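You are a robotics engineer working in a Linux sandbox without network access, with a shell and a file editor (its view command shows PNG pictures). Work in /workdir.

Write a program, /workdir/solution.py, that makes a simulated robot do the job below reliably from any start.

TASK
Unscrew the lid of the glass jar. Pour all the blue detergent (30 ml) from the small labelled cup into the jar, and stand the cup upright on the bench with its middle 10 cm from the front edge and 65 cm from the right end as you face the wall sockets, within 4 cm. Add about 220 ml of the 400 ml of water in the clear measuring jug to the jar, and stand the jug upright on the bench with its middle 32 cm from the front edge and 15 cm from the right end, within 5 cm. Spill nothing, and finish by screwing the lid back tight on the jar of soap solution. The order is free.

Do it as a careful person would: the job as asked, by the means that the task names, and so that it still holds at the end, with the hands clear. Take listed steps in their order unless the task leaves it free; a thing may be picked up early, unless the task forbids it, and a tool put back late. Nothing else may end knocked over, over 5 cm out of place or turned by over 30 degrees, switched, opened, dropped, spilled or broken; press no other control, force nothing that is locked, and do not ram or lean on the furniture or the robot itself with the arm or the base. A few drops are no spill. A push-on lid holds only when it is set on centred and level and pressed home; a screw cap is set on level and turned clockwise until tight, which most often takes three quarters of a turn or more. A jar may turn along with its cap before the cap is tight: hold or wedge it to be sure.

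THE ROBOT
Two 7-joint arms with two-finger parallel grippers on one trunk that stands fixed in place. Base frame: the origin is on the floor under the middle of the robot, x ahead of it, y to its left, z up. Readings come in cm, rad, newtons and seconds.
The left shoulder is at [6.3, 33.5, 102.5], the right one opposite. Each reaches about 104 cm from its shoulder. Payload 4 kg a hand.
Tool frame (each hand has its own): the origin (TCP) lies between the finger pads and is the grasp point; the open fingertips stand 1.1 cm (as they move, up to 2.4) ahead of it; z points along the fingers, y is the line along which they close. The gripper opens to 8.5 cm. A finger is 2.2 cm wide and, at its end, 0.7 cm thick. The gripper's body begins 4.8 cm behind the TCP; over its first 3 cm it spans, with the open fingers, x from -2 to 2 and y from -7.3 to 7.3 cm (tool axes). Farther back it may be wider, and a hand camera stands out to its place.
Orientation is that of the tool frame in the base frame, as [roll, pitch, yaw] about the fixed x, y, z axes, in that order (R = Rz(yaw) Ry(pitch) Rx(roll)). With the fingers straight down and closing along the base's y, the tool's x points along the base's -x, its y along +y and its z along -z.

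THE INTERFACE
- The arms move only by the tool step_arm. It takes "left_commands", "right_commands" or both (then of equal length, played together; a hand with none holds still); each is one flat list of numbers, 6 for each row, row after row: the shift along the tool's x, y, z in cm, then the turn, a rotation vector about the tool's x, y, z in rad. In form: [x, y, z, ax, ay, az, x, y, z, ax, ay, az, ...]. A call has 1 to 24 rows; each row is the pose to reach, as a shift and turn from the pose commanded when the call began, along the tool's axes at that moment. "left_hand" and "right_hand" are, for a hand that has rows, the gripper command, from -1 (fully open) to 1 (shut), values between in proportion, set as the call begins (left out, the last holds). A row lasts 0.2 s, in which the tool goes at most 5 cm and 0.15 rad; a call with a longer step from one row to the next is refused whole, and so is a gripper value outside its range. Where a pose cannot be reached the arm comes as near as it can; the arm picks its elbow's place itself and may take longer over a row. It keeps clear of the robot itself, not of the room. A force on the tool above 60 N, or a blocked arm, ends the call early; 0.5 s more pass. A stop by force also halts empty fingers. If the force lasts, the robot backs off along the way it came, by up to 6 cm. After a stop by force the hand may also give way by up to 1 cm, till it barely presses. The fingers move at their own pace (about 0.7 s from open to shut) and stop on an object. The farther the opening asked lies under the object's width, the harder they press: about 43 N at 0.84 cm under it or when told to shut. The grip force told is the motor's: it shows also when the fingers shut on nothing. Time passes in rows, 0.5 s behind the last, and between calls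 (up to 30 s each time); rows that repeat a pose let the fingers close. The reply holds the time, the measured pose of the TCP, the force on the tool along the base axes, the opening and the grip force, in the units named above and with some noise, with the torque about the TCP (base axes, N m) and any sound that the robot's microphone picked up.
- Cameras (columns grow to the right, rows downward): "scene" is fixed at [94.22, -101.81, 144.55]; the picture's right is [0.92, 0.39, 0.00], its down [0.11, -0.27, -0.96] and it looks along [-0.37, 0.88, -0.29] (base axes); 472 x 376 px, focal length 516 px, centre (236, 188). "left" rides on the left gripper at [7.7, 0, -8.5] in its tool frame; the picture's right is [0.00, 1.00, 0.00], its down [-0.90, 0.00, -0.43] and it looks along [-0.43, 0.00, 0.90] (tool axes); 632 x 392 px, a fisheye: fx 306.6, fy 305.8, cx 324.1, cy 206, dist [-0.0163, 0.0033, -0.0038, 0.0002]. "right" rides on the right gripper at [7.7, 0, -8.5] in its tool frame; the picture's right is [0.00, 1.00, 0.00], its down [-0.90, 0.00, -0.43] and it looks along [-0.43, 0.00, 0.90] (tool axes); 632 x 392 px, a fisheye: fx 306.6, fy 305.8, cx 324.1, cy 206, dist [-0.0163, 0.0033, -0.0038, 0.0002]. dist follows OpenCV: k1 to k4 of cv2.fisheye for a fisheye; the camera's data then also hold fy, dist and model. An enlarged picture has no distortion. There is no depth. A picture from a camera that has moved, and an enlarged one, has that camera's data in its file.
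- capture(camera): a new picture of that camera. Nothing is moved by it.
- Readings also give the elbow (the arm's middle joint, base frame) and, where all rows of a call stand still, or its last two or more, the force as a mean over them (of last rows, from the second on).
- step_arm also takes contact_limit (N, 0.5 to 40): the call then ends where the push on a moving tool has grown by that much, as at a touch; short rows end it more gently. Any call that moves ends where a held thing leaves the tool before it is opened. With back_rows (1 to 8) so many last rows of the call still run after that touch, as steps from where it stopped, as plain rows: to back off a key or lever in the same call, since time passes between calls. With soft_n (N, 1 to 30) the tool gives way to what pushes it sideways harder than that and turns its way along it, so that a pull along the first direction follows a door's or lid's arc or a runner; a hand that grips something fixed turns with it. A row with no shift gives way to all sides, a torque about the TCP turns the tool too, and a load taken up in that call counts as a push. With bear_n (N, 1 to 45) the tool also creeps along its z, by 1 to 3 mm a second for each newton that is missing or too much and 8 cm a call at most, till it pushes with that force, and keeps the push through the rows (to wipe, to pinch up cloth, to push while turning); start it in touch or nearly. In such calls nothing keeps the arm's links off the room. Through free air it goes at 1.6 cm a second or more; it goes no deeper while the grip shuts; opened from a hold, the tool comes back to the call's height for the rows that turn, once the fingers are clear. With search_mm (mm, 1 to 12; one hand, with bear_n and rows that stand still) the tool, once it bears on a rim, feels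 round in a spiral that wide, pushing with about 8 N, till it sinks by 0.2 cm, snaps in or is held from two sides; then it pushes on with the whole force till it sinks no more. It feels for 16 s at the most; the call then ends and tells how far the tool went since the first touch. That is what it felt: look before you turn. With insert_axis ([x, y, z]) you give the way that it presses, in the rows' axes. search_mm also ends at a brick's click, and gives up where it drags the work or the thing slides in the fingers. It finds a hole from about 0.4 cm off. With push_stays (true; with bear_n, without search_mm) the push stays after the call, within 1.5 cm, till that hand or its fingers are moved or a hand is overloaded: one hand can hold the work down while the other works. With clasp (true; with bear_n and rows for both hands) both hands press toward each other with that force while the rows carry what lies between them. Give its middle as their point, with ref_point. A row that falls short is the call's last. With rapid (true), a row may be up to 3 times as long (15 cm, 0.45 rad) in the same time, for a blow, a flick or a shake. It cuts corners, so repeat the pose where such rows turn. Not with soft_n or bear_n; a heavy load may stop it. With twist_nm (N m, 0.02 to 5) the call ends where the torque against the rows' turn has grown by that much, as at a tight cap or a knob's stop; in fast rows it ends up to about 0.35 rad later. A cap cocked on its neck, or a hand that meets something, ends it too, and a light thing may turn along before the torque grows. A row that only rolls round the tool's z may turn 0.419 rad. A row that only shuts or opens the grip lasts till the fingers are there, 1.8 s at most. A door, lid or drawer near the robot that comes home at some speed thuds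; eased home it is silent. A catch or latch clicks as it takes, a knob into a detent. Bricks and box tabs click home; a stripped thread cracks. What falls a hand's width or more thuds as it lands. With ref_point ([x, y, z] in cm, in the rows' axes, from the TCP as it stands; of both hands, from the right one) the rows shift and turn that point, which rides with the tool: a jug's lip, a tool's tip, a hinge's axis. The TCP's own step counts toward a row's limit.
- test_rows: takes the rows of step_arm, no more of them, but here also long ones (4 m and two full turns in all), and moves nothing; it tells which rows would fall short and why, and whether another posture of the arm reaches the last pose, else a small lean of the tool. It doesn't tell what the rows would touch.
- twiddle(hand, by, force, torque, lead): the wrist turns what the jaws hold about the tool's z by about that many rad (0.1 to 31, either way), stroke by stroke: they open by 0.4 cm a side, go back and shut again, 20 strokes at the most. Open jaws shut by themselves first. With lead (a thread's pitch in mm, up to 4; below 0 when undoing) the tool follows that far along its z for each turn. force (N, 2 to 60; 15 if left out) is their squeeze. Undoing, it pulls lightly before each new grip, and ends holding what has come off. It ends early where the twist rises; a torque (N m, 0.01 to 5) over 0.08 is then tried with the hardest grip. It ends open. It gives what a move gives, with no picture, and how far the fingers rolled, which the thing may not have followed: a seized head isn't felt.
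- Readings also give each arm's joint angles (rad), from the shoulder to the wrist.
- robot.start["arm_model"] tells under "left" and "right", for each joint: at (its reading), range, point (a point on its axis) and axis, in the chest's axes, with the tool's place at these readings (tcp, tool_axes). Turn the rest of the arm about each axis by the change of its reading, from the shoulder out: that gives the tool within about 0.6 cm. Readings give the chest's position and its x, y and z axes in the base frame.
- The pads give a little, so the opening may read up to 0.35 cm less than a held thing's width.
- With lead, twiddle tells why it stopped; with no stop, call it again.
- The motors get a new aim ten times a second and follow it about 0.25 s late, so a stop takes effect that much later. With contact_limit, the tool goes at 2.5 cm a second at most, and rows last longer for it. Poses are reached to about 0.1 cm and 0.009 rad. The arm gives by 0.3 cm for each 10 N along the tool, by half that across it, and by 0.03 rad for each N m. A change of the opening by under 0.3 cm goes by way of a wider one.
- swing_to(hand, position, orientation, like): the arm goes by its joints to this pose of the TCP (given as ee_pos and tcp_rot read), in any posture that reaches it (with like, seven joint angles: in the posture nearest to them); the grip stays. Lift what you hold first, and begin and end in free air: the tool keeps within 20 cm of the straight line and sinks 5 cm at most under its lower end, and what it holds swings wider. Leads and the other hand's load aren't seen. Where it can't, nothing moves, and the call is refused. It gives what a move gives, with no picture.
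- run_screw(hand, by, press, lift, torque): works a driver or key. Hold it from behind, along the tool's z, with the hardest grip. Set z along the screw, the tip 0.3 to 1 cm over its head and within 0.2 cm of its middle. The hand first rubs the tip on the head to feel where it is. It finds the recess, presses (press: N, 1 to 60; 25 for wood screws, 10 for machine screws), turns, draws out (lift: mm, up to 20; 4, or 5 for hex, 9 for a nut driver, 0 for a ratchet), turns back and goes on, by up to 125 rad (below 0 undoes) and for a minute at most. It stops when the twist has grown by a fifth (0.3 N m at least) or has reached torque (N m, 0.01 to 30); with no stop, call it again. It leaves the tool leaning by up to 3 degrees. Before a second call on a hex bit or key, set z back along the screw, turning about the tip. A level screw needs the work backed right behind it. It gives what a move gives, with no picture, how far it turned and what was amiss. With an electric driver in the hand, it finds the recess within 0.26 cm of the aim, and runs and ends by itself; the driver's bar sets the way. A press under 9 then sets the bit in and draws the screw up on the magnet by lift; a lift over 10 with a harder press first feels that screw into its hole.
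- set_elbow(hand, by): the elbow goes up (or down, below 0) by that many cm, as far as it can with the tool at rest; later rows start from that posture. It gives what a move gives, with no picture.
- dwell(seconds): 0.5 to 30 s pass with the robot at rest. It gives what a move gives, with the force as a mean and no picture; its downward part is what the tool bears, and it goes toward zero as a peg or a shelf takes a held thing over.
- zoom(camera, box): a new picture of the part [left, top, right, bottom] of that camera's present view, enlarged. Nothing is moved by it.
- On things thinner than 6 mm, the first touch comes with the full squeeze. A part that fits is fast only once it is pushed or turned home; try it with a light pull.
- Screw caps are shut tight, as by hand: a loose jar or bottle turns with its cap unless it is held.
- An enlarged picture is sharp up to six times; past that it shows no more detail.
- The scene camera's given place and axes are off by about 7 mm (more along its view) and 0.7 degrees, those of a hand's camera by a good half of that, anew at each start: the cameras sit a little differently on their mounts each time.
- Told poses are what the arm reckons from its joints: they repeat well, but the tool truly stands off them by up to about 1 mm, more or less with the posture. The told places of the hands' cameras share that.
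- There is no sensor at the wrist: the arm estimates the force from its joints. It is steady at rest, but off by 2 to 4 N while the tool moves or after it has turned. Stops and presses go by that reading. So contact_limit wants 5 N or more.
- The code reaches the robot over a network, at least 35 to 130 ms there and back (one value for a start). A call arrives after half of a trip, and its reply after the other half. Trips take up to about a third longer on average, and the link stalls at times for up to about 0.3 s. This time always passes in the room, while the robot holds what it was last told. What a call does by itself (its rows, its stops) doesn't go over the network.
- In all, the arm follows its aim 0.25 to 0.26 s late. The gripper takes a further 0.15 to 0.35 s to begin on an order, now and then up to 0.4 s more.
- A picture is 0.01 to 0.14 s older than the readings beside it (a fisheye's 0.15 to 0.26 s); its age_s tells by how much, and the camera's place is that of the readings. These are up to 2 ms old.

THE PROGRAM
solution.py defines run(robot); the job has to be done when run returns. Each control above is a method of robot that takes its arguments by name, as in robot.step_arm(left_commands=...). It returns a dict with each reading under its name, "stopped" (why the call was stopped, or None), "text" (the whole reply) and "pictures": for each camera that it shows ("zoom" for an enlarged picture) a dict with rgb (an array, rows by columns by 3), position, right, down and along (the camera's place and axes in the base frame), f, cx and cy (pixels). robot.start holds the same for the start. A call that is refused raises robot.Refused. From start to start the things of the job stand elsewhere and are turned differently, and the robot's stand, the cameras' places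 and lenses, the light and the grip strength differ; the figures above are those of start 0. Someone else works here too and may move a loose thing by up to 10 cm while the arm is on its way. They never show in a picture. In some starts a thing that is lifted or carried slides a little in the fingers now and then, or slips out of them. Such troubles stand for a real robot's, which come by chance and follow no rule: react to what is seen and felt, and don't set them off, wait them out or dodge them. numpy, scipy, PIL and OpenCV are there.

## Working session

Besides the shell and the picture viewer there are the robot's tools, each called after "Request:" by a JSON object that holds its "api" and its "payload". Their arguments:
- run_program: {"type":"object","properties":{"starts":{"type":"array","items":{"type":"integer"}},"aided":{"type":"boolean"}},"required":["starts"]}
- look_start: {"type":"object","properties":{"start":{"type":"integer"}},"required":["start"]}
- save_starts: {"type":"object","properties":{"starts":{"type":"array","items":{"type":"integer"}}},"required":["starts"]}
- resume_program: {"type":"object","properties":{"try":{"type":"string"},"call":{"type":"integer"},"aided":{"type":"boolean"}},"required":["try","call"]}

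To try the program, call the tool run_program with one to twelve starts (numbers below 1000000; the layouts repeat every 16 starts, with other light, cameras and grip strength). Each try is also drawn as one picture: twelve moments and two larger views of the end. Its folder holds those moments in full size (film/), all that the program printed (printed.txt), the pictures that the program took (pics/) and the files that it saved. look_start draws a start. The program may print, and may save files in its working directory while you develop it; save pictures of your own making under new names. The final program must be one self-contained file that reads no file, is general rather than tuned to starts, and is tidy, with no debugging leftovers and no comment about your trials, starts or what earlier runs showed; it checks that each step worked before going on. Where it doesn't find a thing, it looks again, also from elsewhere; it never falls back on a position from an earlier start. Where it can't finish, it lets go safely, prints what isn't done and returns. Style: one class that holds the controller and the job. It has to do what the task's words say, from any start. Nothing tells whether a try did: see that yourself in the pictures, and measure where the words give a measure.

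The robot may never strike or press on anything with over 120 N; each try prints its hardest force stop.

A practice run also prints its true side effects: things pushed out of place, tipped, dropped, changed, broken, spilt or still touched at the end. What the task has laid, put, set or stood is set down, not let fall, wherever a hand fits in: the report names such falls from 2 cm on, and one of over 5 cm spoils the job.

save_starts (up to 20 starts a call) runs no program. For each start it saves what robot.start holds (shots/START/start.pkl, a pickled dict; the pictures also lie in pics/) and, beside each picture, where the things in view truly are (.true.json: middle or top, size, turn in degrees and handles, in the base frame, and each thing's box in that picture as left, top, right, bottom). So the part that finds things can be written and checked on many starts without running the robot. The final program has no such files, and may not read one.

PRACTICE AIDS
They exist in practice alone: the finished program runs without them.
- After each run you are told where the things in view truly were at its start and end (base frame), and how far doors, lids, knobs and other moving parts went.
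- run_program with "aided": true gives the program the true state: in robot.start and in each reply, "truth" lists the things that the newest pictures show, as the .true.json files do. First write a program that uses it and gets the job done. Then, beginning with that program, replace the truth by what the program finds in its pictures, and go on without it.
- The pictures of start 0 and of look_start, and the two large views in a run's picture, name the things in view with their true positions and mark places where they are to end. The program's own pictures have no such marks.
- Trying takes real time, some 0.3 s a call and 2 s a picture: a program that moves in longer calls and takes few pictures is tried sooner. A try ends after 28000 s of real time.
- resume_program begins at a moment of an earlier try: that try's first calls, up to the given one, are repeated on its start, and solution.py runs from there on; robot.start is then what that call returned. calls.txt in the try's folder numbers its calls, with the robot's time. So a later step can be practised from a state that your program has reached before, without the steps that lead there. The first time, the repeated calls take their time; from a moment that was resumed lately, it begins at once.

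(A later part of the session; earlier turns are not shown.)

```bash
cd /workdir; ls; ls dev; wc -l dev/core.py dev/job.py; cat dev/core.py
```

```text
dev
pics
runs
shots
solution.py
start0
D.pkl
D2.pkl
all_left0.png
all_left1.png
all_right0.png
all_right1.png
all_scene0.png
base.py
c1.py
c2.py
c3.py
c4.py
core.py
e1.py
e10.py
e2.py
e3.py
e4.py
e5.py
e6.py
e7.py
e8.py
e9.py
ed.py
fake.py
h1.py
h2.py
job.py
job_v1.py
l1.py
lib.py
log.txt
m.png
m1.py
m2.py
mk.sh
mont.py
see.py
sh.py
sum.py
summ.py
v1.py
v2.py
v3.py
v4.py
v5.py
v6.py
v7.py
v8.py
vis.py
wrap.py
x1.py
  384 dev/core.py
  759 dev/job.py
 1143 total
"""Make a soap solution in a jar: open it, pour in the detergent and the water, and shut it again.

Lengths are in cm and angles in degrees. Poses are 4 x 4 matrices in the robot's base frame; the
pose of a thing has its origin in the middle of its foot. The jug's x axis points to its handle;
that of a round thing is the heading of the hand that took it.
"""
import itertools
from collections import namedtuple
from contextlib import contextmanager

import cv2
import numpy as np
from scipy.optimize import least_squares
from scipy.spatial.transform import Rotation

UP = np.array([0.0, 0.0, 1.0])
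inverse = np.linalg.inv


# ---------------------------------------------------------------------------------------- geometry

def toward(heading):
    """The level unit vector(s) of a heading."""
    angle = np.radians(heading)
    return np.stack([np.cos(angle), np.sin(angle), 0 * angle], -1)


def bearing(vector):
    return np.degrees(np.arctan2(vector[..., 1], vector[..., 0]))


def foot(pose):
    return pose[:3, 3]


def apart(one, other):
    """The level distance between two poses."""
    return np.linalg.norm(one[:2, 3] - other[:2, 3])


def frame(position=(0, 0, 0), heading=0, tip=0, roll=0):
    pose = np.eye(4)
    pose[:3, :3] = Rotation.from_euler("ZYZ", [heading, tip, roll], degrees=True).as_matrix()
    pose[:3, 3] = position
    return pose


def tool(position, heading, pitch, roll=0):
    """A tool pose with the fingers along `heading`, `pitch` below level, and the camera on top."""
    return frame(position, heading, 90 + pitch, 180 + roll)


def raised(pose, height):
    return frame(height * UP) @ pose


def backed(pose, distance):
    """A level tool pose drawn back along its heading."""
    return frame(-distance * toward(bearing(pose[:3, 2]))) @ pose


def offset(start, end):
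    """The shift and rotation vector from one pose to another, in the axes of the first."""
    change = inverse(start) @ end
    return np.r_[foot(change), Rotation.from_matrix(change[:3, :3]).as_rotvec()]


def between(start, end, count):
    change, poses = offset(start, end), np.tile(np.eye(4), (count, 1, 1))
    shares = np.arange(1, count + 1)[:, None] / count
    poses[:, :3, 3] = shares * change[:3]
    poses[:, :3, :3] = Rotation.from_rotvec(shares * change[3:]).as_matrix()
    return list(start @ poses)


def strides(start, end, stride, turn):
    change = offset(start, end)
    return int(max(np.linalg.norm(change[:3]) / stride, np.degrees(np.linalg.norm(change[3:])) / turn)) + 1


def path(waypoints, stride=3.0, turn=12.0):
    """The poses from the first waypoint on through the others, in steps of limited size."""
    return [waypoints[0]] + [pose for start, end in zip(waypoints, waypoints[1:])
                             for pose in between(start, end, strides(start, end, stride, turn))]


def nearest_first(low, high, step, liked):
    return sorted(range(low, high + 1, step), key=lambda value: abs(value - liked))


# ------------------------------------------------------------------------------ the robot's build

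SIDE = {"left": 1, "right": -1}
OTHER = {"left": "right", "right": "left"}
SHOULDER = {hand: np.array([6.2, 33.3 * side, 102.5]) for hand, side in SIDE.items()}
UPPER_ARM, FOREARM, HAND_LENGTH = 42.1, 31.4, 31.0
WRIST_RANGE = (25.5, 73.0)          # usable distance from shoulder to wrist
WRIST_LIMITS = (2.3, 2.0, 2.5)      # usable range of the three wrist joints, rad
CAMERA, CAMERA_DIP = np.array([7.7, 0, -8.5]), 25.5
OPEN = 8.5
STEEP, LEVEL = 70, 5                # pitch of the two resting poses
REST_JOINTS = {STEEP: (0, 0.13, 0, 1.25, 0, 1.41, 0), LEVEL: (0, -0.2, 0, 2.46, 0, -0.6, 0)}


def resting(hand, pitch):
    return tool((53, 36 * SIDE[hand], 121), 0, pitch)


def viewpoint(target, heading, dip, distance):
    """The tool pose at which the hand's camera looks at `target`, `dip` below level."""
    axes = tool((0, 0, 0), heading, dip - CAMERA_DIP)
    return frame(target - distance * tool((0, 0, 0), heading, dip)[:3, 2] - axes[:3, :3] @ CAMERA) @ axes


def hand_balls(opening):
    """Balls (x, y, z, radius) in the tool frame that cover the hand and its camera."""
    half, tip = opening / 2, np.interp(opening, (0, 4.7, OPEN), (2.4, 2.2, 1.1))
    balls = [(0, 0, -8, 3.8), (*CAMERA, 3), (5, 0, -13, 3), (-4, 0, -12.5, 2.8)]
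    balls += [(0, 0, -back, 4.6) for back in (12, 17, 22, 27, 31)]
    for side in (1, -1):
        balls += [(x, side * (half + 0.4), tip - back, 0.6) for x in (-0.6, 0.6) for back in (0.5, 2.5)]
        balls += [(0, side * (half + 1.5), tip - 5.1, 1.8), (0, side * (4.8 + half / 4), -7.5, 1.8)]
    return np.array(balls)


def reach_margin(hand, poses):
    """How far inside its reach the arm stays at these poses; 0.1 rad of a joint counts as 1.5 cm."""
    fingers = poses[:, None, :3, 2]
    line = poses[:, None, :3, 3] - HAND_LENGTH * fingers - SHOULDER[hand]
    length = np.linalg.norm(line, axis=-1, keepdims=True)
    margin = min(length.min() - WRIST_RANGE[0], WRIST_RANGE[1] - length.max())
    if margin < 0:
        return margin
    line = line / length
    above = UP - line[..., 2:] * line
    above /= np.linalg.norm(above, axis=-1, keepdims=True)
    swivel = np.radians(np.arange(0, 71, 10))[:, None]
    elbow_side = np.cos(swivel) * above + np.sin(swivel) * SIDE[hand] * np.cross(above, line)
    cosine = (FOREARM ** 2 + length ** 2 - UPPER_ARM ** 2) / (2 * FOREARM * length)
    forearm = cosine * line - np.sqrt(1 - cosine ** 2) * elbow_side
    elbow_axis, wrist_axis = np.cross(elbow_side, line), np.cross(forearm, fingers)
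    wrist_axis /= np.linalg.norm(wrist_axis, axis=-1, keepdims=True) + 1e-9
    cosines = np.stack([(elbow_axis * wrist_axis).sum(-1), (forearm * fingers).sum(-1),
                        -(wrist_axis * poses[:, None, :3, 1]).sum(-1)], -1)
    joints = np.arccos(np.clip([cosines, cosines * (-1, 1, -1)], -1, 1))
    return min(margin, 15 * (WRIST_LIMITS - joints).min(-1).max((0, 2)).min())


# ----------------------------------------------------------------------- the bench and its things

BENCH = 90.0
CUP_GOAL, JUG_GOAL = (10, 65, 0), (32, 15, 0)       # from the bench's front right corner
DETERGENT_ML, WATER_ML, JUG_ML = 30, 220, 400

# Boxes, from the same corner, that hold the apparatus along the back of the bench.
APPARATUS = np.array([[(27.5, 31.5, 0), (43, 50.5, 16)], [(33, 39, 0), (37, 43, 18)],
                      [(21, 54, 0), (33, 61, 27.5)], [(25, 65, 0), (48, 84, 15)]])

# A drum is an upright, round part of a thing. `sign` tells whether it looks bluer (1) or yellower
# (-1) than what is behind it; clear glass shows only where it is seen more edge-on than `sheen`.
Drum = namedtuple("Drum", "low high low_radius high_radius sign sheen", defaults=(1, 1))
JAR_FLOOR, JAR_BORE, JAR_HEIGHT, LID_SEAT = 0.52, 3.68, 8.4, 7.4
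ML_PER_CM = np.pi * JAR_BORE ** 2
LOOKS = {
    "lid": [Drum(1.2, 2.4, 3.97, 3.92, -1)],
    "shut jar": [Drum(LID_SEAT + 1.2, LID_SEAT + 2.4, 3.97, 3.92, -1)],
    "open jar": [Drum(0.3, JAR_HEIGHT, 4.0, 4.0, 1, 0.3)],
    "full cup": [Drum(0.15, 7.0, 2.28, 2.39), Drum(0.8, 3.1, 2.0, 2.17)],
    "empty cup": [Drum(0.15, 7.0, 2.28, 2.39)],
}
# The edges on one side of the jug's handle and spout, each as its ends and its yellower side.
JUG_EDGES = np.array([((5.6, 1.1, 13.8), (8.8, 1.1, 13.7), (0, 1, 0)),
                      ((5.42, 0, 13.8), (5.47, 0.9, 13.8), (-1, 0, 0)),
                      ((-5.45, 0, 12.5), (-5.55, 1.6, 12.5), (-1, 0, 0)),
                      ((-7.0, 0.85, 14.45), (-5.6, 2.55, 14.45), (0, 1, 0)),
                      ((-7.2, 0, 14.45), (-7.05, 0.75, 14.45), (-1, 0, 0))])

# The room that each thing takes up: cylinders as (shift along its x, radius, height).
BULK = {"jar": [(0, 4, 10)], "lid": [(0, 4, 2.6)], "cup": [(0, 2.4, 7)],
        "jug": [(0, 6, 14.5), (-5, 2.2, 14.5), (8.4, 1.7, 14)]}
HANDLE_HEIGHT = 13.2
HOOK = tool((7.0, -0.3, HANDLE_HEIGHT), 90, 0, 90)      # fingers above and below the handle's top
HOOK_ENTRY = frame((0.35, 0, 0)) @ HOOK
PINCHES = [frame((8.8, 0, HANDLE_HEIGHT), tip=lean) @ tool((0, 0, 0), heading, 90)     # the handle from above
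           for lean in (0, -18, 18) for heading in (180, 0)]
LID_GRIP = tool((0, 0, 2.45), 0, 90)
CUP_LIP, JUG_LIP = np.array([-2.35, 0, 7.0]), np.array([-7.0, 0, 14.45])
JUG_ONSET, ML_PER_DEGREE = 54.5, 17.5                   # the tilt at which water runs, and how much


def jug_look(millilitres):
    level = np.interp(millilitres, (0, 269, 400), (0.3, 3.89, 5.53))
    return [Drum(0.3, level, 4.75, 4.75 + 0.07 * level)]


def jar_look(millilitres):
    return [Drum(JAR_FLOOR, JAR_FLOOR + millilitres / ML_PER_CM, JAR_BORE, JAR_BORE)]


def hull(name):
    """Points (x, y, z, 0) on the surface of a thing, in its own frame."""
    return np.array([(*((shift, 0, z) + radius * out), 0) for shift, radius, height in BULK[name]
                     for z in np.linspace(0, height, 4) for out in toward(np.arange(0, 360, 30))])


def tipped(jar, heading, lip, back, height, tilt):
    """A vessel tilted over the jar from the side `heading`, its lip `back` from the jar's axis."""
    return frame(foot(jar) + back * toward(heading) + height * UP, heading, -tilt) @ frame(-lip)


def cup_pouring(jar, heading, tilt):
    return tipped(jar, heading, CUP_LIP, 0.3, np.interp(tilt, (0, 60), (20, 13.2)), tilt) @ frame(heading=-90)


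def jug_pouring(jar, heading, tilt):
    height = np.interp(tilt, (0, 35, 46, 55, 60), (19, 14.3, 12.2, 10.8, 10.5))
    return tipped(jar, heading, JUG_LIP, np.interp(tilt, (0, 46), (4.3, 0.8)), height, tilt)


# ------------------------------------------------------------------------------------------ seeing

# `tint` is log(blue / red): it tells glass, liquid and the lid from the bench, in light and shade.
View = namedtuple("View", "hand origin axes focal centre grey tint")


def make_view(hand, picture):
    rgb = np.asarray(picture["rgb"], np.uint8)
    light = np.log(rgb.astype(np.float32) + 20)
    axes = np.column_stack([picture[key] for key in ("right", "down", "along")])
    return View(hand, np.array(picture["position"], float), axes, picture["f"],
                np.array([picture["cx"], picture["cy"]]) - 0.5,
                cv2.cvtColor(rgb, cv2.COLOR_RGB2GRAY), light[..., 2] - light[..., 0])


def remount(view, error):
    """Correct a view for how its camera really sits: a rotation vector and a shift."""
    return view._replace(origin=view.origin + view.axes @ error[3:],
                         axes=view.axes @ Rotation.from_rotvec(error[:3]).as_matrix())


def project(view, points):
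    local = (points - view.origin) @ view.axes
    return view.focal * local[..., :2] / np.maximum(local[..., 2:], 0.01) + view.centre


def on_bench(view, pixels):
    rays = np.c_[(pixels - view.centre) / view.focal, np.ones(len(pixels))] @ view.axes.T
    return view.origin + rays * (BENCH - view.origin[2]) / rays[:, 2:]


def sample(image, pixels):
    return cv2.remap(image, np.clip(pixels, -9, 9999).astype(np.float32), None, cv2.INTER_LINEAR)


def grid(xs, ys, z):
    return np.stack(np.broadcast_arrays(xs[:, None], ys[None], z), -1)


def mount_errors(views):
    """The errors of the cameras' mounts with which the bench's grain agrees between the views."""
    step = 0.07
    bench = grid(np.arange(40, 100, step), np.arange(-50, 50, step), BENCH)
    sift, marks, pairs = cv2.SIFT_create(2500, contrastThreshold=0.008), [], []
    for view in views:
        flat = sample(view.grey, project(view, bench))
        spots, looks = sift.detectAndCompute(flat, cv2.erode(np.uint8(flat > 0), np.ones((15, 15))))
        marks.append(([bench[0, 0] + step * np.array([*spot.pt[::-1], 0]) for spot in spots], looks))
    for i, j in itertools.combinations(range(len(views)), 2):
        (here, these), (there, those) = marks[i], marks[j]
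        matches = cv2.BFMatcher().knnMatch(these, those, k=2) if min(len(here), len(there)) > 8 else []
        same = [(here[best.queryIdx], there[best.trainIdx]) for best, second in matches
                if best.distance < 0.75 * second.distance]
        same = np.array([pair for pair in same if np.linalg.norm(pair[0] - pair[1]) < 3.5])
        if len(same) > 8:
            same = same[::len(same) // 150 + 1]
            pairs.append((i, j, project(views[i], same[:, 0]), project(views[j], same[:, 1])))

    # Beside the two mounts, each view has a small error of its own, from the arm's posture.
    usual = np.repeat([(0.005, 0.35)] * 2 + [(0.0007, 0.04)] * len(views), 3, axis=1)

    def gaps(scaled):
        errors = usual * scaled.reshape(usual.shape)
        mounts = dict(zip(SIDE, errors))
        seen = [remount(view, mounts[view.hand] + own) for view, own in zip(views, errors[2:])]
        return np.concatenate([0.5 * scaled] + [(project(seen[j], on_bench(seen[i], here)) - there).ravel()
                                                for i, j, here, there in pairs])

    rough = least_squares(gaps, np.zeros(usual.size), loss="soft_l1", f_scale=0.6)
    fine = least_squares(gaps, rough.x, loss="cauchy", f_scale=0.8)
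    return dict(zip(SIDE, usual * fine.x.reshape(usual.shape)))


def bench_corner(views):
    """The bench's front right corner, where its wood begins most sharply, and that sharpness."""
    xs, ys = np.arange(35, 75, 0.25), np.arange(-60, 10, 0.25)
    votes = np.zeros((len(xs), len(ys)))
    for view in views:
        pixels = project(view, grid(xs, ys, BENCH))
        grey, tint = sample(view.grey, pixels), sample(cv2.blur(view.tint, (3, 3)), pixels)
        wood = (grey > 0.6 * np.percentile(view.grey, 90)) & (tint < np.percentile(view.tint, 90) - 0.1)
        if wood.any():
            votes += (abs(tint - np.median(tint[wood])) < 0.15) & (grey > 0.55 * np.median(grey[wood]))
    ahead = (votes[4:] - votes[:-4]).mean(1)
    leftward = (votes[ahead.argmax():, 4:] - 2 * votes[ahead.argmax():, :-4]).mean(0)
    return np.array([xs[ahead.argmax() + 3], ys[leftward.argmax() + 2], BENCH]), min(ahead.max(), leftward.max())


def silhouette(drum, feet, eye):
    """For a drum on each of `feet`: points of its outline, their tangents and their yellower sides."""
    ring = toward(np.arange(0, 360, 7.5))
    height, to_eye = drum.high - drum.low, eye - feet
    flare = (drum.high_radius - drum.low_radius) / height
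    wall = drum.low_radius + flare * (to_eye[:, 2:] - drum.low)
    distance = np.linalg.norm(to_eye[:, :2], axis=1, keepdims=True) + 1e-6
    side_on = np.median(np.maximum(distance - wall, 0) / np.linalg.norm(to_eye, axis=1, keepdims=True))
    count = int(7 * side_on * height / drum.high_radius)
    spread = np.degrees(np.arccos(np.minimum(wall / distance, 1)))
    sides = toward(bearing(to_eye)[:, None] + spread * np.repeat([-1, 1], count))
    rings = np.broadcast_to(ring, (len(feet), *ring.shape))
    out = np.concatenate([rings, sides], 1)
    share = np.c_[to_eye @ ring.T <= wall, np.tile((np.arange(count) + 0.5) / max(count, 1), (len(feet), 2))]
    points = feet[:, None] + drum.low * UP + drum.low_radius * out + share[..., None] * height * (UP + flare * out)
    shows = abs(((eye - points) * out).sum(-1)) <= drum.sheen * np.linalg.norm(eye - points, axis=-1)
    return points, np.concatenate([np.cross(UP, rings), UP + flare * sides], 1), drum.sign * out * shows[..., None]


def contrast(view, points, tangents, yellower, blur):
    """How well (-1 to 1) each row of outline points lies on a step in tint."""
    pixels = project(view, points)
    across = (project(view, points + 0.01 * tangents) - pixels)[..., ::-1] * (1, -1)
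    across /= np.linalg.norm(across, axis=-1, keepdims=True) + 1e-9
    across *= np.sign(((project(view, points + 0.01 * yellower) - pixels) * across).sum(-1, keepdims=True))
    sigma = max(1.4, blur * view.focal / np.linalg.norm(points.mean((0, 1)) - view.origin))
    slope = np.dstack(np.gradient(cv2.GaussianBlur(view.tint, (0, 0), sigma))[::-1])
    step = -2.5 * np.hypot(sigma, 1.4) * (sample(slope, pixels) * across).sum(-1)
    return (step / (abs(step) + 0.05)).sum(-1) / yellower.any(-1).sum(-1).clip(1)


def best_place(rate, middle, span):
    """The best rated place within `span` of `middle` and level with it, and its rating."""
    for step in (0.3, 0.08, 0.02):
        xs, ys = (np.arange(-half, half + step / 2, step) for half in np.broadcast_to(span, 2))
        places = middle + grid(xs, ys, 0).reshape(-1, 3)
        score = rate(places, max(step / 2, 0.06))
        middle, span = places[score.argmax()], 1.5 * step
    return middle, score.max()


def fit_drums(views, drums, middle, span):
    """Where a thing made of these drums fits the views best, and how well."""
    def rate(feet, blur):
        return np.mean([contrast(view, *silhouette(drum, feet, view.origin), blur)
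                        for view in views for drum in drums], 0)

    return best_place(rate, middle, span)


def fit_handle(view, middle):
    """The heading of the jug's handle, seen from above, and how much better it fits than any other."""
    outline = np.array([np.array([start + share * (end - start), end - start, yellower]) * (1, side, 1)
                        for start, end, yellower in JUG_EDGES for side in (1, -1) for share in np.linspace(0, 1, 8)])
    headings = np.arange(-180, 180, 0.5)
    turns = Rotation.from_euler("z", -headings[:, None], degrees=True).as_matrix()
    points, tangents, yellower = (outline[:, part] @ turns for part in range(3))
    score = contrast(view, middle + points, tangents, yellower, 0.1)
    heading = headings[score.argmax()]
    return heading, score.max() - score[toward(headings) @ toward(heading) < 0.96].max()


def fit_level(view, middle):
    """The height of the blue liquid in the jar near `middle`, and how sharply it shows.

    The near edge of the liquid's bottom tells where the jar stands, the far edge of its top the level.
    """
    def rate(feet, blur):
        out = np.tile(-far_side, (len(feet), 1, 1))
        return contrast(view, feet[:, None] + JAR_BORE * out + JAR_FLOOR * UP, np.cross(UP, out), out, blur)

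    far_side = toward(bearing(middle - view.origin) + np.arange(-75, 76, 5))
    levels = np.arange(JAR_FLOOR, JAR_HEIGHT, 0.02)
    points = best_place(rate, middle, 0.9)[0] + JAR_BORE * far_side + levels[:, None, None] * UP
    inside, outside = (sample(view.tint, project(view, points + gap * (far_side + UP))) for gap in (-0.08, 0.08))
    step = np.tanh(inside - outside).mean(-1)
    return levels[step.argmax()], step.max()
```

```bash
cd /workdir; sed -n 1,420p dev/job.py
```

```text
# ----------------------------------------------------------------------------------------- the job

# What a hand has taken: `grip` is the tool's pose in the thing's frame, `opening` the width at which
# it was approached and `way_out` the way back, in the tool's frame.
Hold = namedtuple("Hold", "name grip opening way_out")
GRIP_WIDTHS = {"jar": (7.6, 8.2), "lid": (7.6, 8.2), "cup": (4.2, 5.0), "jug": (0.85, 1.12), "handle": (1.9, 2.5)}
AMPLE, TIGHT = 2.0, 0.3     # room that is gladly taken, and the least that will do
SEEN = 0.42                 # the fit above which a thing counts as seen


class SoapJob:
    """The controller and the job. A step that does not work out raises RuntimeError."""

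    def __init__(self, robot):
        self.robot = robot
        self.readings = robot.start
        self.lenses = robot.start["pictures"]
        self.mounts = {hand: np.zeros(6) for hand in SIDE}
        self.corner = None
        self.things = {}
        self.looks = {"jar": LOOKS["shut jar"], "lid": LOOKS["lid"],
                      "cup": LOOKS["full cup"], "jug": jug_look(JUG_ML)}
        self.held = {}
        self.jar_slid = np.zeros(3)
        self.lid_tight = True
        self.water = 0.0

    def run(self):
        steps = [("finding the things", self.survey),
                 ("opening the jar", self.open_jar),
                 ("pouring the detergent", self.pour_detergent),
                 ("standing the cup in its place", self.stand_cup),
                 ("pouring the water", self.pour_water),
                 ("standing the jug in its place", self.stand_jug),
                 ("shutting the jar", self.shut_jar),
                 ("the last check", self.last_check)]
        while steps and self.attempt(steps[0][1]):
            steps.pop(0)
        if steps:
            print("Not done:", ", ".join(task for task, _ in steps))
        else:
            print(f"Done, with {self.water:.0f} ml of water in the jar.")

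    def attempt(self, step):
        """Do a step; after a setback free the hands, look at everything anew and try again."""
        for setbacks in range(6):
            try:
                if setbacks and step != self.survey:
                    self.look_round()
                step()
                return True
            except (RuntimeError, self.robot.Refused) as setback:
                print("Setback:", setback)
                self.free_hands()
        return False

    # ---- readings and plain moves

    def call(self, control, **arguments):
        reply = getattr(self.robot, control)(**arguments)
        if "left_ee_pos" in reply:
            self.readings = reply
        heard = str(reply.get("heard", ""))
        if "snap" in heard or "pop" in heard:
            self.lid_tight = heard.rfind("snap") > heard.rfind("pop")
        return reply

    def pose(self, hand):
        pose = frame(self.readings[f"{hand}_ee_pos"])
        pose[:3, :3] = Rotation.from_euler("xyz", self.readings[f"{hand}_tcp_rot"]).as_matrix()
        return pose

    def opening(self, hand):
        return self.readings[f"{hand}_grip_width"]

    def is_steep(self, hand):
        return self.pose(hand)[2, 2] < -0.5

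    def play(self, paths, control="step_arm", **options):
        """Send each hand's poses, of which the first is its present one, as the rows of one call."""
        rows = {f"{hand}_commands": np.ravel([offset(poses[0], pose) for pose in poses[1:]]).tolist()
                for hand, poses in paths.items()}
        return self.call(control, **rows, **options)

    def follow(self, hand, waypoints, stride=4.0, turn=7.0, **options):
        """Go through the waypoints; return why the hand was stopped, or None."""
        poses = path([self.pose(hand), *waypoints], stride, turn)
        for first in range(0, len(poses) - 1, 24):
            stopped = self.play({hand: poses[first:first + 25]}, **options)["stopped"]
            if stopped:
                return stopped
        return None

    def move(self, hand, *waypoints, **options):
        """Go through the waypoints and make sure of arriving."""
        stopped = self.follow(hand, waypoints, **options)
        if stopped or strides(self.pose(hand), waypoints[-1], 1.0, 5.0) > 1:
            raise RuntimeError(f"the {hand} hand did not arrive: {stopped or 'out of reach'}")

    def set_opening(self, hand, width):
        if abs(self.opening(hand) - width) > 0.2:
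            self.play({hand: [self.pose(hand)] * 2}, **{f"{hand}_hand": 1 - 2 * width / OPEN})

    def close_on(self, hand, part):
        self.set_opening(hand, 0)
        self.check_grip(hand, part)

    def check_grip(self, hand, part):
        least, most = GRIP_WIDTHS[part]
        if not least < self.opening(hand) < most:
            raise RuntimeError(f"the {part} does not sit in the {hand} hand as it should")

    # ---- planning

    def room(self, hand, waypoints, opening=None, hold=None, ignore=(), **placed):
        """The least gap to anything, or to the end of its reach, that a hand has along a way.

        The hand is taken as it is now, unless its `opening` (and `hold`) is given. `placed` puts
        things, or the other hand, elsewhere than they are now.
        """
        poses = np.array(path(waypoints))
        gaps = [reach_margin(hand, poses)]
        if gaps[0] < 0:
            return gaps[0]
        if opening is None:
            opening, hold = self.opening(hand), self.held.get(hand)
        balls, other = hand_balls(opening), OTHER[hand]
        if hold:
            load = hull(hold.name)
            load[:, :3] = (load[:, :3] - foot(hold.grip)) @ hold.grip[:3, :3]
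            balls, ignore = np.vstack([balls, load]), (*ignore, hold.name)
        centres = (balls[:, :3] @ poses[:, :3, :3].swapaxes(1, 2) + poses[:, None, :3, 3]).reshape(-1, 3)
        radii = np.tile(balls[:, 3], len(poses))

        def gap(beyond):
            return (np.linalg.norm(beyond.clip(0), axis=1) + beyond.max(1).clip(None, 0) - radii).min()

        gaps += [gap(np.maximum(low - centres, centres - high)) for low, high in APPARATUS + self.corner]
        for name, pose in {**self.things, other: self.pose(other), **placed}.items():
            if name in ignore:
                continue
            local = (centres - foot(pose)) @ pose[:3, :3]
            if name == other:
                gaps += [(np.linalg.norm(local - ball[:3], axis=1) - ball[3] - radii).min()
                         for ball in hand_balls(OPEN)]
            else:
                gaps += [gap(np.c_[np.hypot(local[:, 0] - shift, local[:, 1]) - radius, local[:, 2] - height])
                         for shift, radius, height in BULK[name]]
        return min(gaps)

    @staticmethod
    def pick(options, rate, enough=AMPLE):
        """The first option with enough room, or else the roomiest, and its room."""
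        best = (None, -np.inf)
        for option in options:
            room = rate(option)
            if room > best[1]:
                best = (option, room)
            if room >= enough:
                break
        return best

    def choose(self, purpose, options, rate):
        option, room = self.pick(options, rate)
        if room < TIGHT:
            raise RuntimeError(f"there is no room to {purpose}")
        return option

    def arm_follows(self, hand, waypoints):
        """Whether the arm itself, from its present posture, can go through the waypoints."""
        return "would fall short" not in self.play({hand: [self.pose(hand), *waypoints]}, "test_rows")["text"]

    def bench_spots(self, near, border, step):
        """Places on the bench, `border` inside its edges, in the order of their distance from `near`."""
        spots = self.corner + grid(np.arange(border, 30, step), np.arange(border, 60, step), 0).reshape(-1, 3)
        return spots[np.linalg.norm(spots - near, axis=1).argsort()]

    def travel(self, hand, goal):
        """Go to a pose, over or around whatever is in the way."""
        def gates(pose):
            inward = toward(bearing(SHOULDER[hand] - foot(pose)))
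            shifted = (frame(back * inward + up * UP) @ pose for back in (0, 7, 15) for up in (0, 5, 11, 18))
            return [gate for gate in shifted if self.room(hand, [pose, gate]) >= least]

        def length(route):
            return np.linalg.norm(np.diff([foot(pose) for pose in (start, *route)], axis=0), axis=1).sum()

        def rate(route):
            return self.room(hand, [start, *route])

        start = self.pose(hand)
        enough = min(AMPLE, self.room(hand, [start]) - 0.2, self.room(hand, [goal]) - 0.2)
        least = min(TIGHT, enough)
        ends = list(itertools.product(gates(start), gates(goal)))
        routes = sorted(([first, last, goal] for first, last in ends), key=length)
        if hand not in self.held:
            middle = resting(hand, STEEP if self.is_steep(hand) else LEVEL)
            routes += sorted(([first, middle, last, goal] for first, last in ends), key=length)
        for _ in range(8):
            route, room = self.pick(routes, rate, enough)
            if room < least:
                break
            if self.arm_follows(hand, route):
                return self.move(hand, *route, **({"stride": 2.0, "turn": 4.0} if hand in self.held else {}))
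            routes = [other for other in routes if other is not route]
        raise RuntimeError(f"the {hand} hand finds no free way")

    def rest(self, hand, pitch=None):
        """Go to a resting pose beside the work, from which the wrist bends the natural way."""
        present = STEEP if self.is_steep(hand) else LEVEL
        pitch = pitch or present
        if strides(self.pose(hand), resting(hand, present), 1.0, 3.0) > 1:
            try:
                self.travel(hand, resting(hand, present))
            except RuntimeError:
                self.follow(hand, [raised(self.pose(hand), BENCH + 36 - self.pose(hand)[2, 3])], contact_limit=15)
        pose = resting(hand, pitch)
        if strides(self.pose(hand), pose, 1.0, 3.0) > 1:
            self.follow(hand, [pose])
        wrist = np.array(self.readings[f"{hand}_joint angles"])[[4, 6]]
        if abs(wrist).max() > 1.7 or strides(self.pose(hand), pose, 1.0, 3.0) > 1:
            self.call("swing_to", hand=hand, position=foot(pose).tolist(), like=list(REST_JOINTS[pitch]),
                      orientation=Rotation.from_matrix(pose[:3, :3]).as_euler("xyz").tolist())

    # ---- looking

    def picture(self, hand, shift, half):
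        """An enlarged view of the square `shift` pixels off the middle of the hand's camera."""
        lens = self.lenses[hand]
        size = np.array(lens["rgb"].shape[1::-1])
        half = min(half, size.min() / 2)
        middle = np.clip(np.add((lens["cx"], lens["cy"]), shift), half, size - half)
        box = [int(edge) for edge in (*(middle - half), *(middle + half))]
        return make_view(hand, self.call("zoom", camera=hand, box=box)["pictures"]["zoom"])

    def view(self, hand, target, radius):
        """A view, from where the hand is, of what lies within `radius` of `target`."""
        self.call("dwell", seconds=0.5)
        camera = self.pose(hand) @ frame(CAMERA, 0, -CAMERA_DIP, 90)
        ray, focal = (target - foot(camera)) @ camera[:3, :3], self.lenses[hand]["f"]
        aside = np.hypot(ray[0], ray[1]) + 1e-6
        shift = focal * np.arctan2(aside, ray[2]) * ray[:2] / aside
        return remount(self.picture(hand, shift, focal * np.arctan(radius / np.linalg.norm(ray))), self.mounts[hand])

    def aim_camera(self, hand, target, heading, dips, distances):
        options = (viewpoint(target, turned, dip, distance) for distance in distances for dip in dips
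                   for turned in nearest_first(heading - 30, heading + 30, 10, heading))
        pose = self.choose("look", options, lambda pose: self.room(hand, [pose]))
        if pose[2, 2] < -0.5 and not self.is_steep(hand):
            self.rest(hand, STEEP)
        self.travel(hand, pose)

    def find(self, name, hand):
        """Find a thing from above: where it was last seen, and failing that all around."""
        last = foot(self.things[name])
        dips = (88, 78, 68) if name == "jug" else (65, 58)
        for shift in ((0, 0, 0), (0, 9, 0), (0, -9, 0), (8, 0, 0), (-6, 0, 0)):
            guess = last + shift
            for _ in range(2):
                heading = int(bearing(guess - SHOULDER[hand]))
                self.aim_camera(hand, guess + 4 * UP, heading, dips, (32, 38, 44))
                self.set_opening(hand, OPEN)
                view = self.view(hand, guess + 4 * UP, 17)
                place, score = fit_drums([view], self.looks[name], guess, 12)
                centred, guess = np.linalg.norm(place - guess) < 3, place
                heading, lead = fit_handle(view, place) if name == "jug" else (0, 1)
                if centred and score > SEEN and lead > 0.06:
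                    self.things[name] = frame(place, heading)
                    return
                if centred or score < SEEN / 2:
                    break
        raise RuntimeError(f"the {name} is not to be seen standing on the bench")

    def sighting(self, name, hand):
        """How far from its known place the hand, from where it is, sees a thing; None if it is not there."""
        known = foot(self.things[name])
        place, score = fit_drums([self.view(hand, known + 5 * UP, 12)], self.looks[name], known, 4)
        return place - known if score > SEEN / 2 and np.linalg.norm(place - known) < 0.7 else None

    def confirm(self, name, hand):
        shift = self.sighting(name, hand)
        if shift is None:
            raise RuntimeError(f"the {name} is no longer in its place")
        self.things[name] = frame(shift) @ self.things[name]

    def look_round(self):
        for name in self.things:
            self.find(name, "left" if name == "cup" else "right")
            self.rest("left")

    def survey(self):
        """Look over the bench with both hands, calibrate their cameras and find everything."""
        def stations(side):
            return [tool((48, 22 * side, 120), 180, 90), tool((54, 24 * side, 120), -90 * side, 90),
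                    viewpoint(np.array([60, 20 * side - 5, BENCH]), 0, 88, 42),
                    viewpoint(np.array([60, 14 * side - 5, BENCH]), -25 * side, 58, 42)]

        if self.corner is None:
            views = []
            for goals in zip(*map(stations, SIDE.values())):
                ways = {hand: (self.pose(hand), goal) for hand, goal in zip(SIDE, goals)}
                count = max(strides(*way, 4.5, 8.0) for way in ways.values())
                if self.play({hand: [way[0], *between(*way, count)] for hand, way in ways.items()})["stopped"]:
                    raise RuntimeError("the hands were stopped above the bench")
                self.call("dwell", seconds=0.5)
                views += [self.picture(hand, (0, -35), 155) for hand in SIDE]
            self.mounts = mount_errors(views)
            views = [remount(view, self.mounts[view.hand]) for view in views]
            corner, sharpness = bench_corner(views[2:6])
            if sharpness < 0.35:
                raise RuntimeError("the edges of the bench are not to be seen")
            self.corner = corner
            for name in ("cup", "jug", "jar"):
                place, _ = fit_drums(views[:2] + views[-2:], self.looks[name], corner + (14, 36, 0), (12, 34))
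                self.things[name] = frame(place)
        self.look_round()

    # ---- taking and leaving things

    def reach_for(self, hand, name, opening, plan):
        """Bring the open fingers round a thing, looking at each stop whether it is still there.

        `plan` gives the stops on the way in and, last, the pose of the grasp.
        """
        sure = False
        for _ in range(4):
            *stops, grasp = plan()
            known = self.things[name] if name == "jug" else frame(foot(self.things[name]), bearing(grasp[:3, 1]) + 90)
            self.rest(hand, STEEP if grasp[2, 2] < -0.5 else LEVEL)
            self.set_opening(hand, opening)
            self.travel(hand, stops[0])
            for stop in stops:
                self.move(hand, stop, stride=2.0)
                shift = np.zeros(3) if sure else self.sighting(name, hand)
                if shift is None:
                    break
            else:
                way_out = [inverse(grasp) @ stop for stop in reversed(stops)]
                self.held[hand] = Hold(name, inverse(known) @ grasp, opening, way_out)
                self.things[name] = known if name == "jug" else frame(shift) @ known
                grasp = self.things[name] @ self.held[hand].grip
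                return self.move(hand, grasp @ way_out[0], grasp, stride=1.0, contact_limit=12)
            self.move(hand, stops[0])
            self.find(name, hand)
            sure = apart(known, self.things[name]) < 0.5
        raise RuntimeError(f"the {name} does not stay in its place")

    def lift(self, hand, height):
        self.move(hand, raised(self.pose(hand), height), stride=1.0)
        self.check_grip(hand, self.held[hand].name)

    def check_hold(self, hand):
        """Make sure that the hand still has its load, and see how far that has slid in the fingers."""
        hold = self.held[hand]
        self.check_grip(hand, hold.name)
        if hold.name != "jug":
            load = self.pose(hand) @ inverse(hold.grip)
            view = self.view(hand, foot(self.pose(hand)), 9)
            place, score = max((fit_drums([view], self.looks[hold.name], foot(load) - drop * UP, 1.5)
                                for drop in np.arange(-0.3, 2.5, 0.1)), key=lambda fit: fit[1])
            if score > 0.7 * SEEN:
                self.held[hand] = hold._replace(grip=inverse(frame(place - foot(load)) @ load) @ self.pose(hand))

    def lower(self, hand, place):
        """Carry the load over a place and lower it till it touches."""
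        self.travel(hand, raised(place @ self.held[hand].grip, 3.5))
        self.check_hold(hand)
        pose = place @ self.held[hand].grip
        self.follow(hand, [raised(pose, 2), raised(pose, -0.4)], stride=0.3, contact_limit=6)

    def put_down(self, hand, place):
        self.lower(hand, place)
        self.things[self.held[hand].name] = place
        self.let_go(hand)

    def let_go(self, hand):
        hold = self.held.pop(hand)
        self.set_opening(hand, hold.opening)
        self.move(hand, *(self.pose(hand) @ np.array(hold.way_out)), stride=1.5)

    def free_hands(self):
        """Set down what is carried where it was taken from, let go and draw back."""
        for hand in ("right", "left"):
            try:
                if hand in self.held:
                    hold = self.held[hand]
                    place = self.things[hold.name]
                    carried = self.pose(hand) @ inverse(hold.grip)
                    if 0.5 < self.opening(hand) < hold.opening - 0.25 and carried[2, 3] > place[2, 3] + 0.5:
                        self.put_down(hand, place)
                    else:
                        self.let_go(hand)
                if self.corner is not None:
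                    self.rest(hand)
            except (RuntimeError, self.robot.Refused) as setback:
                print("Setback:", setback)

    # ---- the jar and its lid

    def work_spot(self):
        """Where the jar has to stand for both hands to work at it: as near its place as may be."""
        def suits(spot):
            depth, across, _ = spot - self.corner
            return (5.5 < depth < 16 and across > 20 and spot[0] > 54
                    and np.linalg.norm((spot - SHOULDER["right"])[:2]) < 63.5
                    and np.linalg.norm(spot - foot(self.things["cup"])) > 12)

        place = foot(self.things["jar"])
        if suits(place):
            return frame(place)
        spots = (spot for spot in self.bench_spots(place, 6, 0.5)
                 if all(suits(spot + 0.5 * out) for out in toward(np.arange(0, 360, 45))))
        return frame(next(spots, place))

    @staticmethod
    def side_approach(grasp):
        return [raised(backed(grasp, 7.5), 8), backed(grasp, 7.5), grasp]
```

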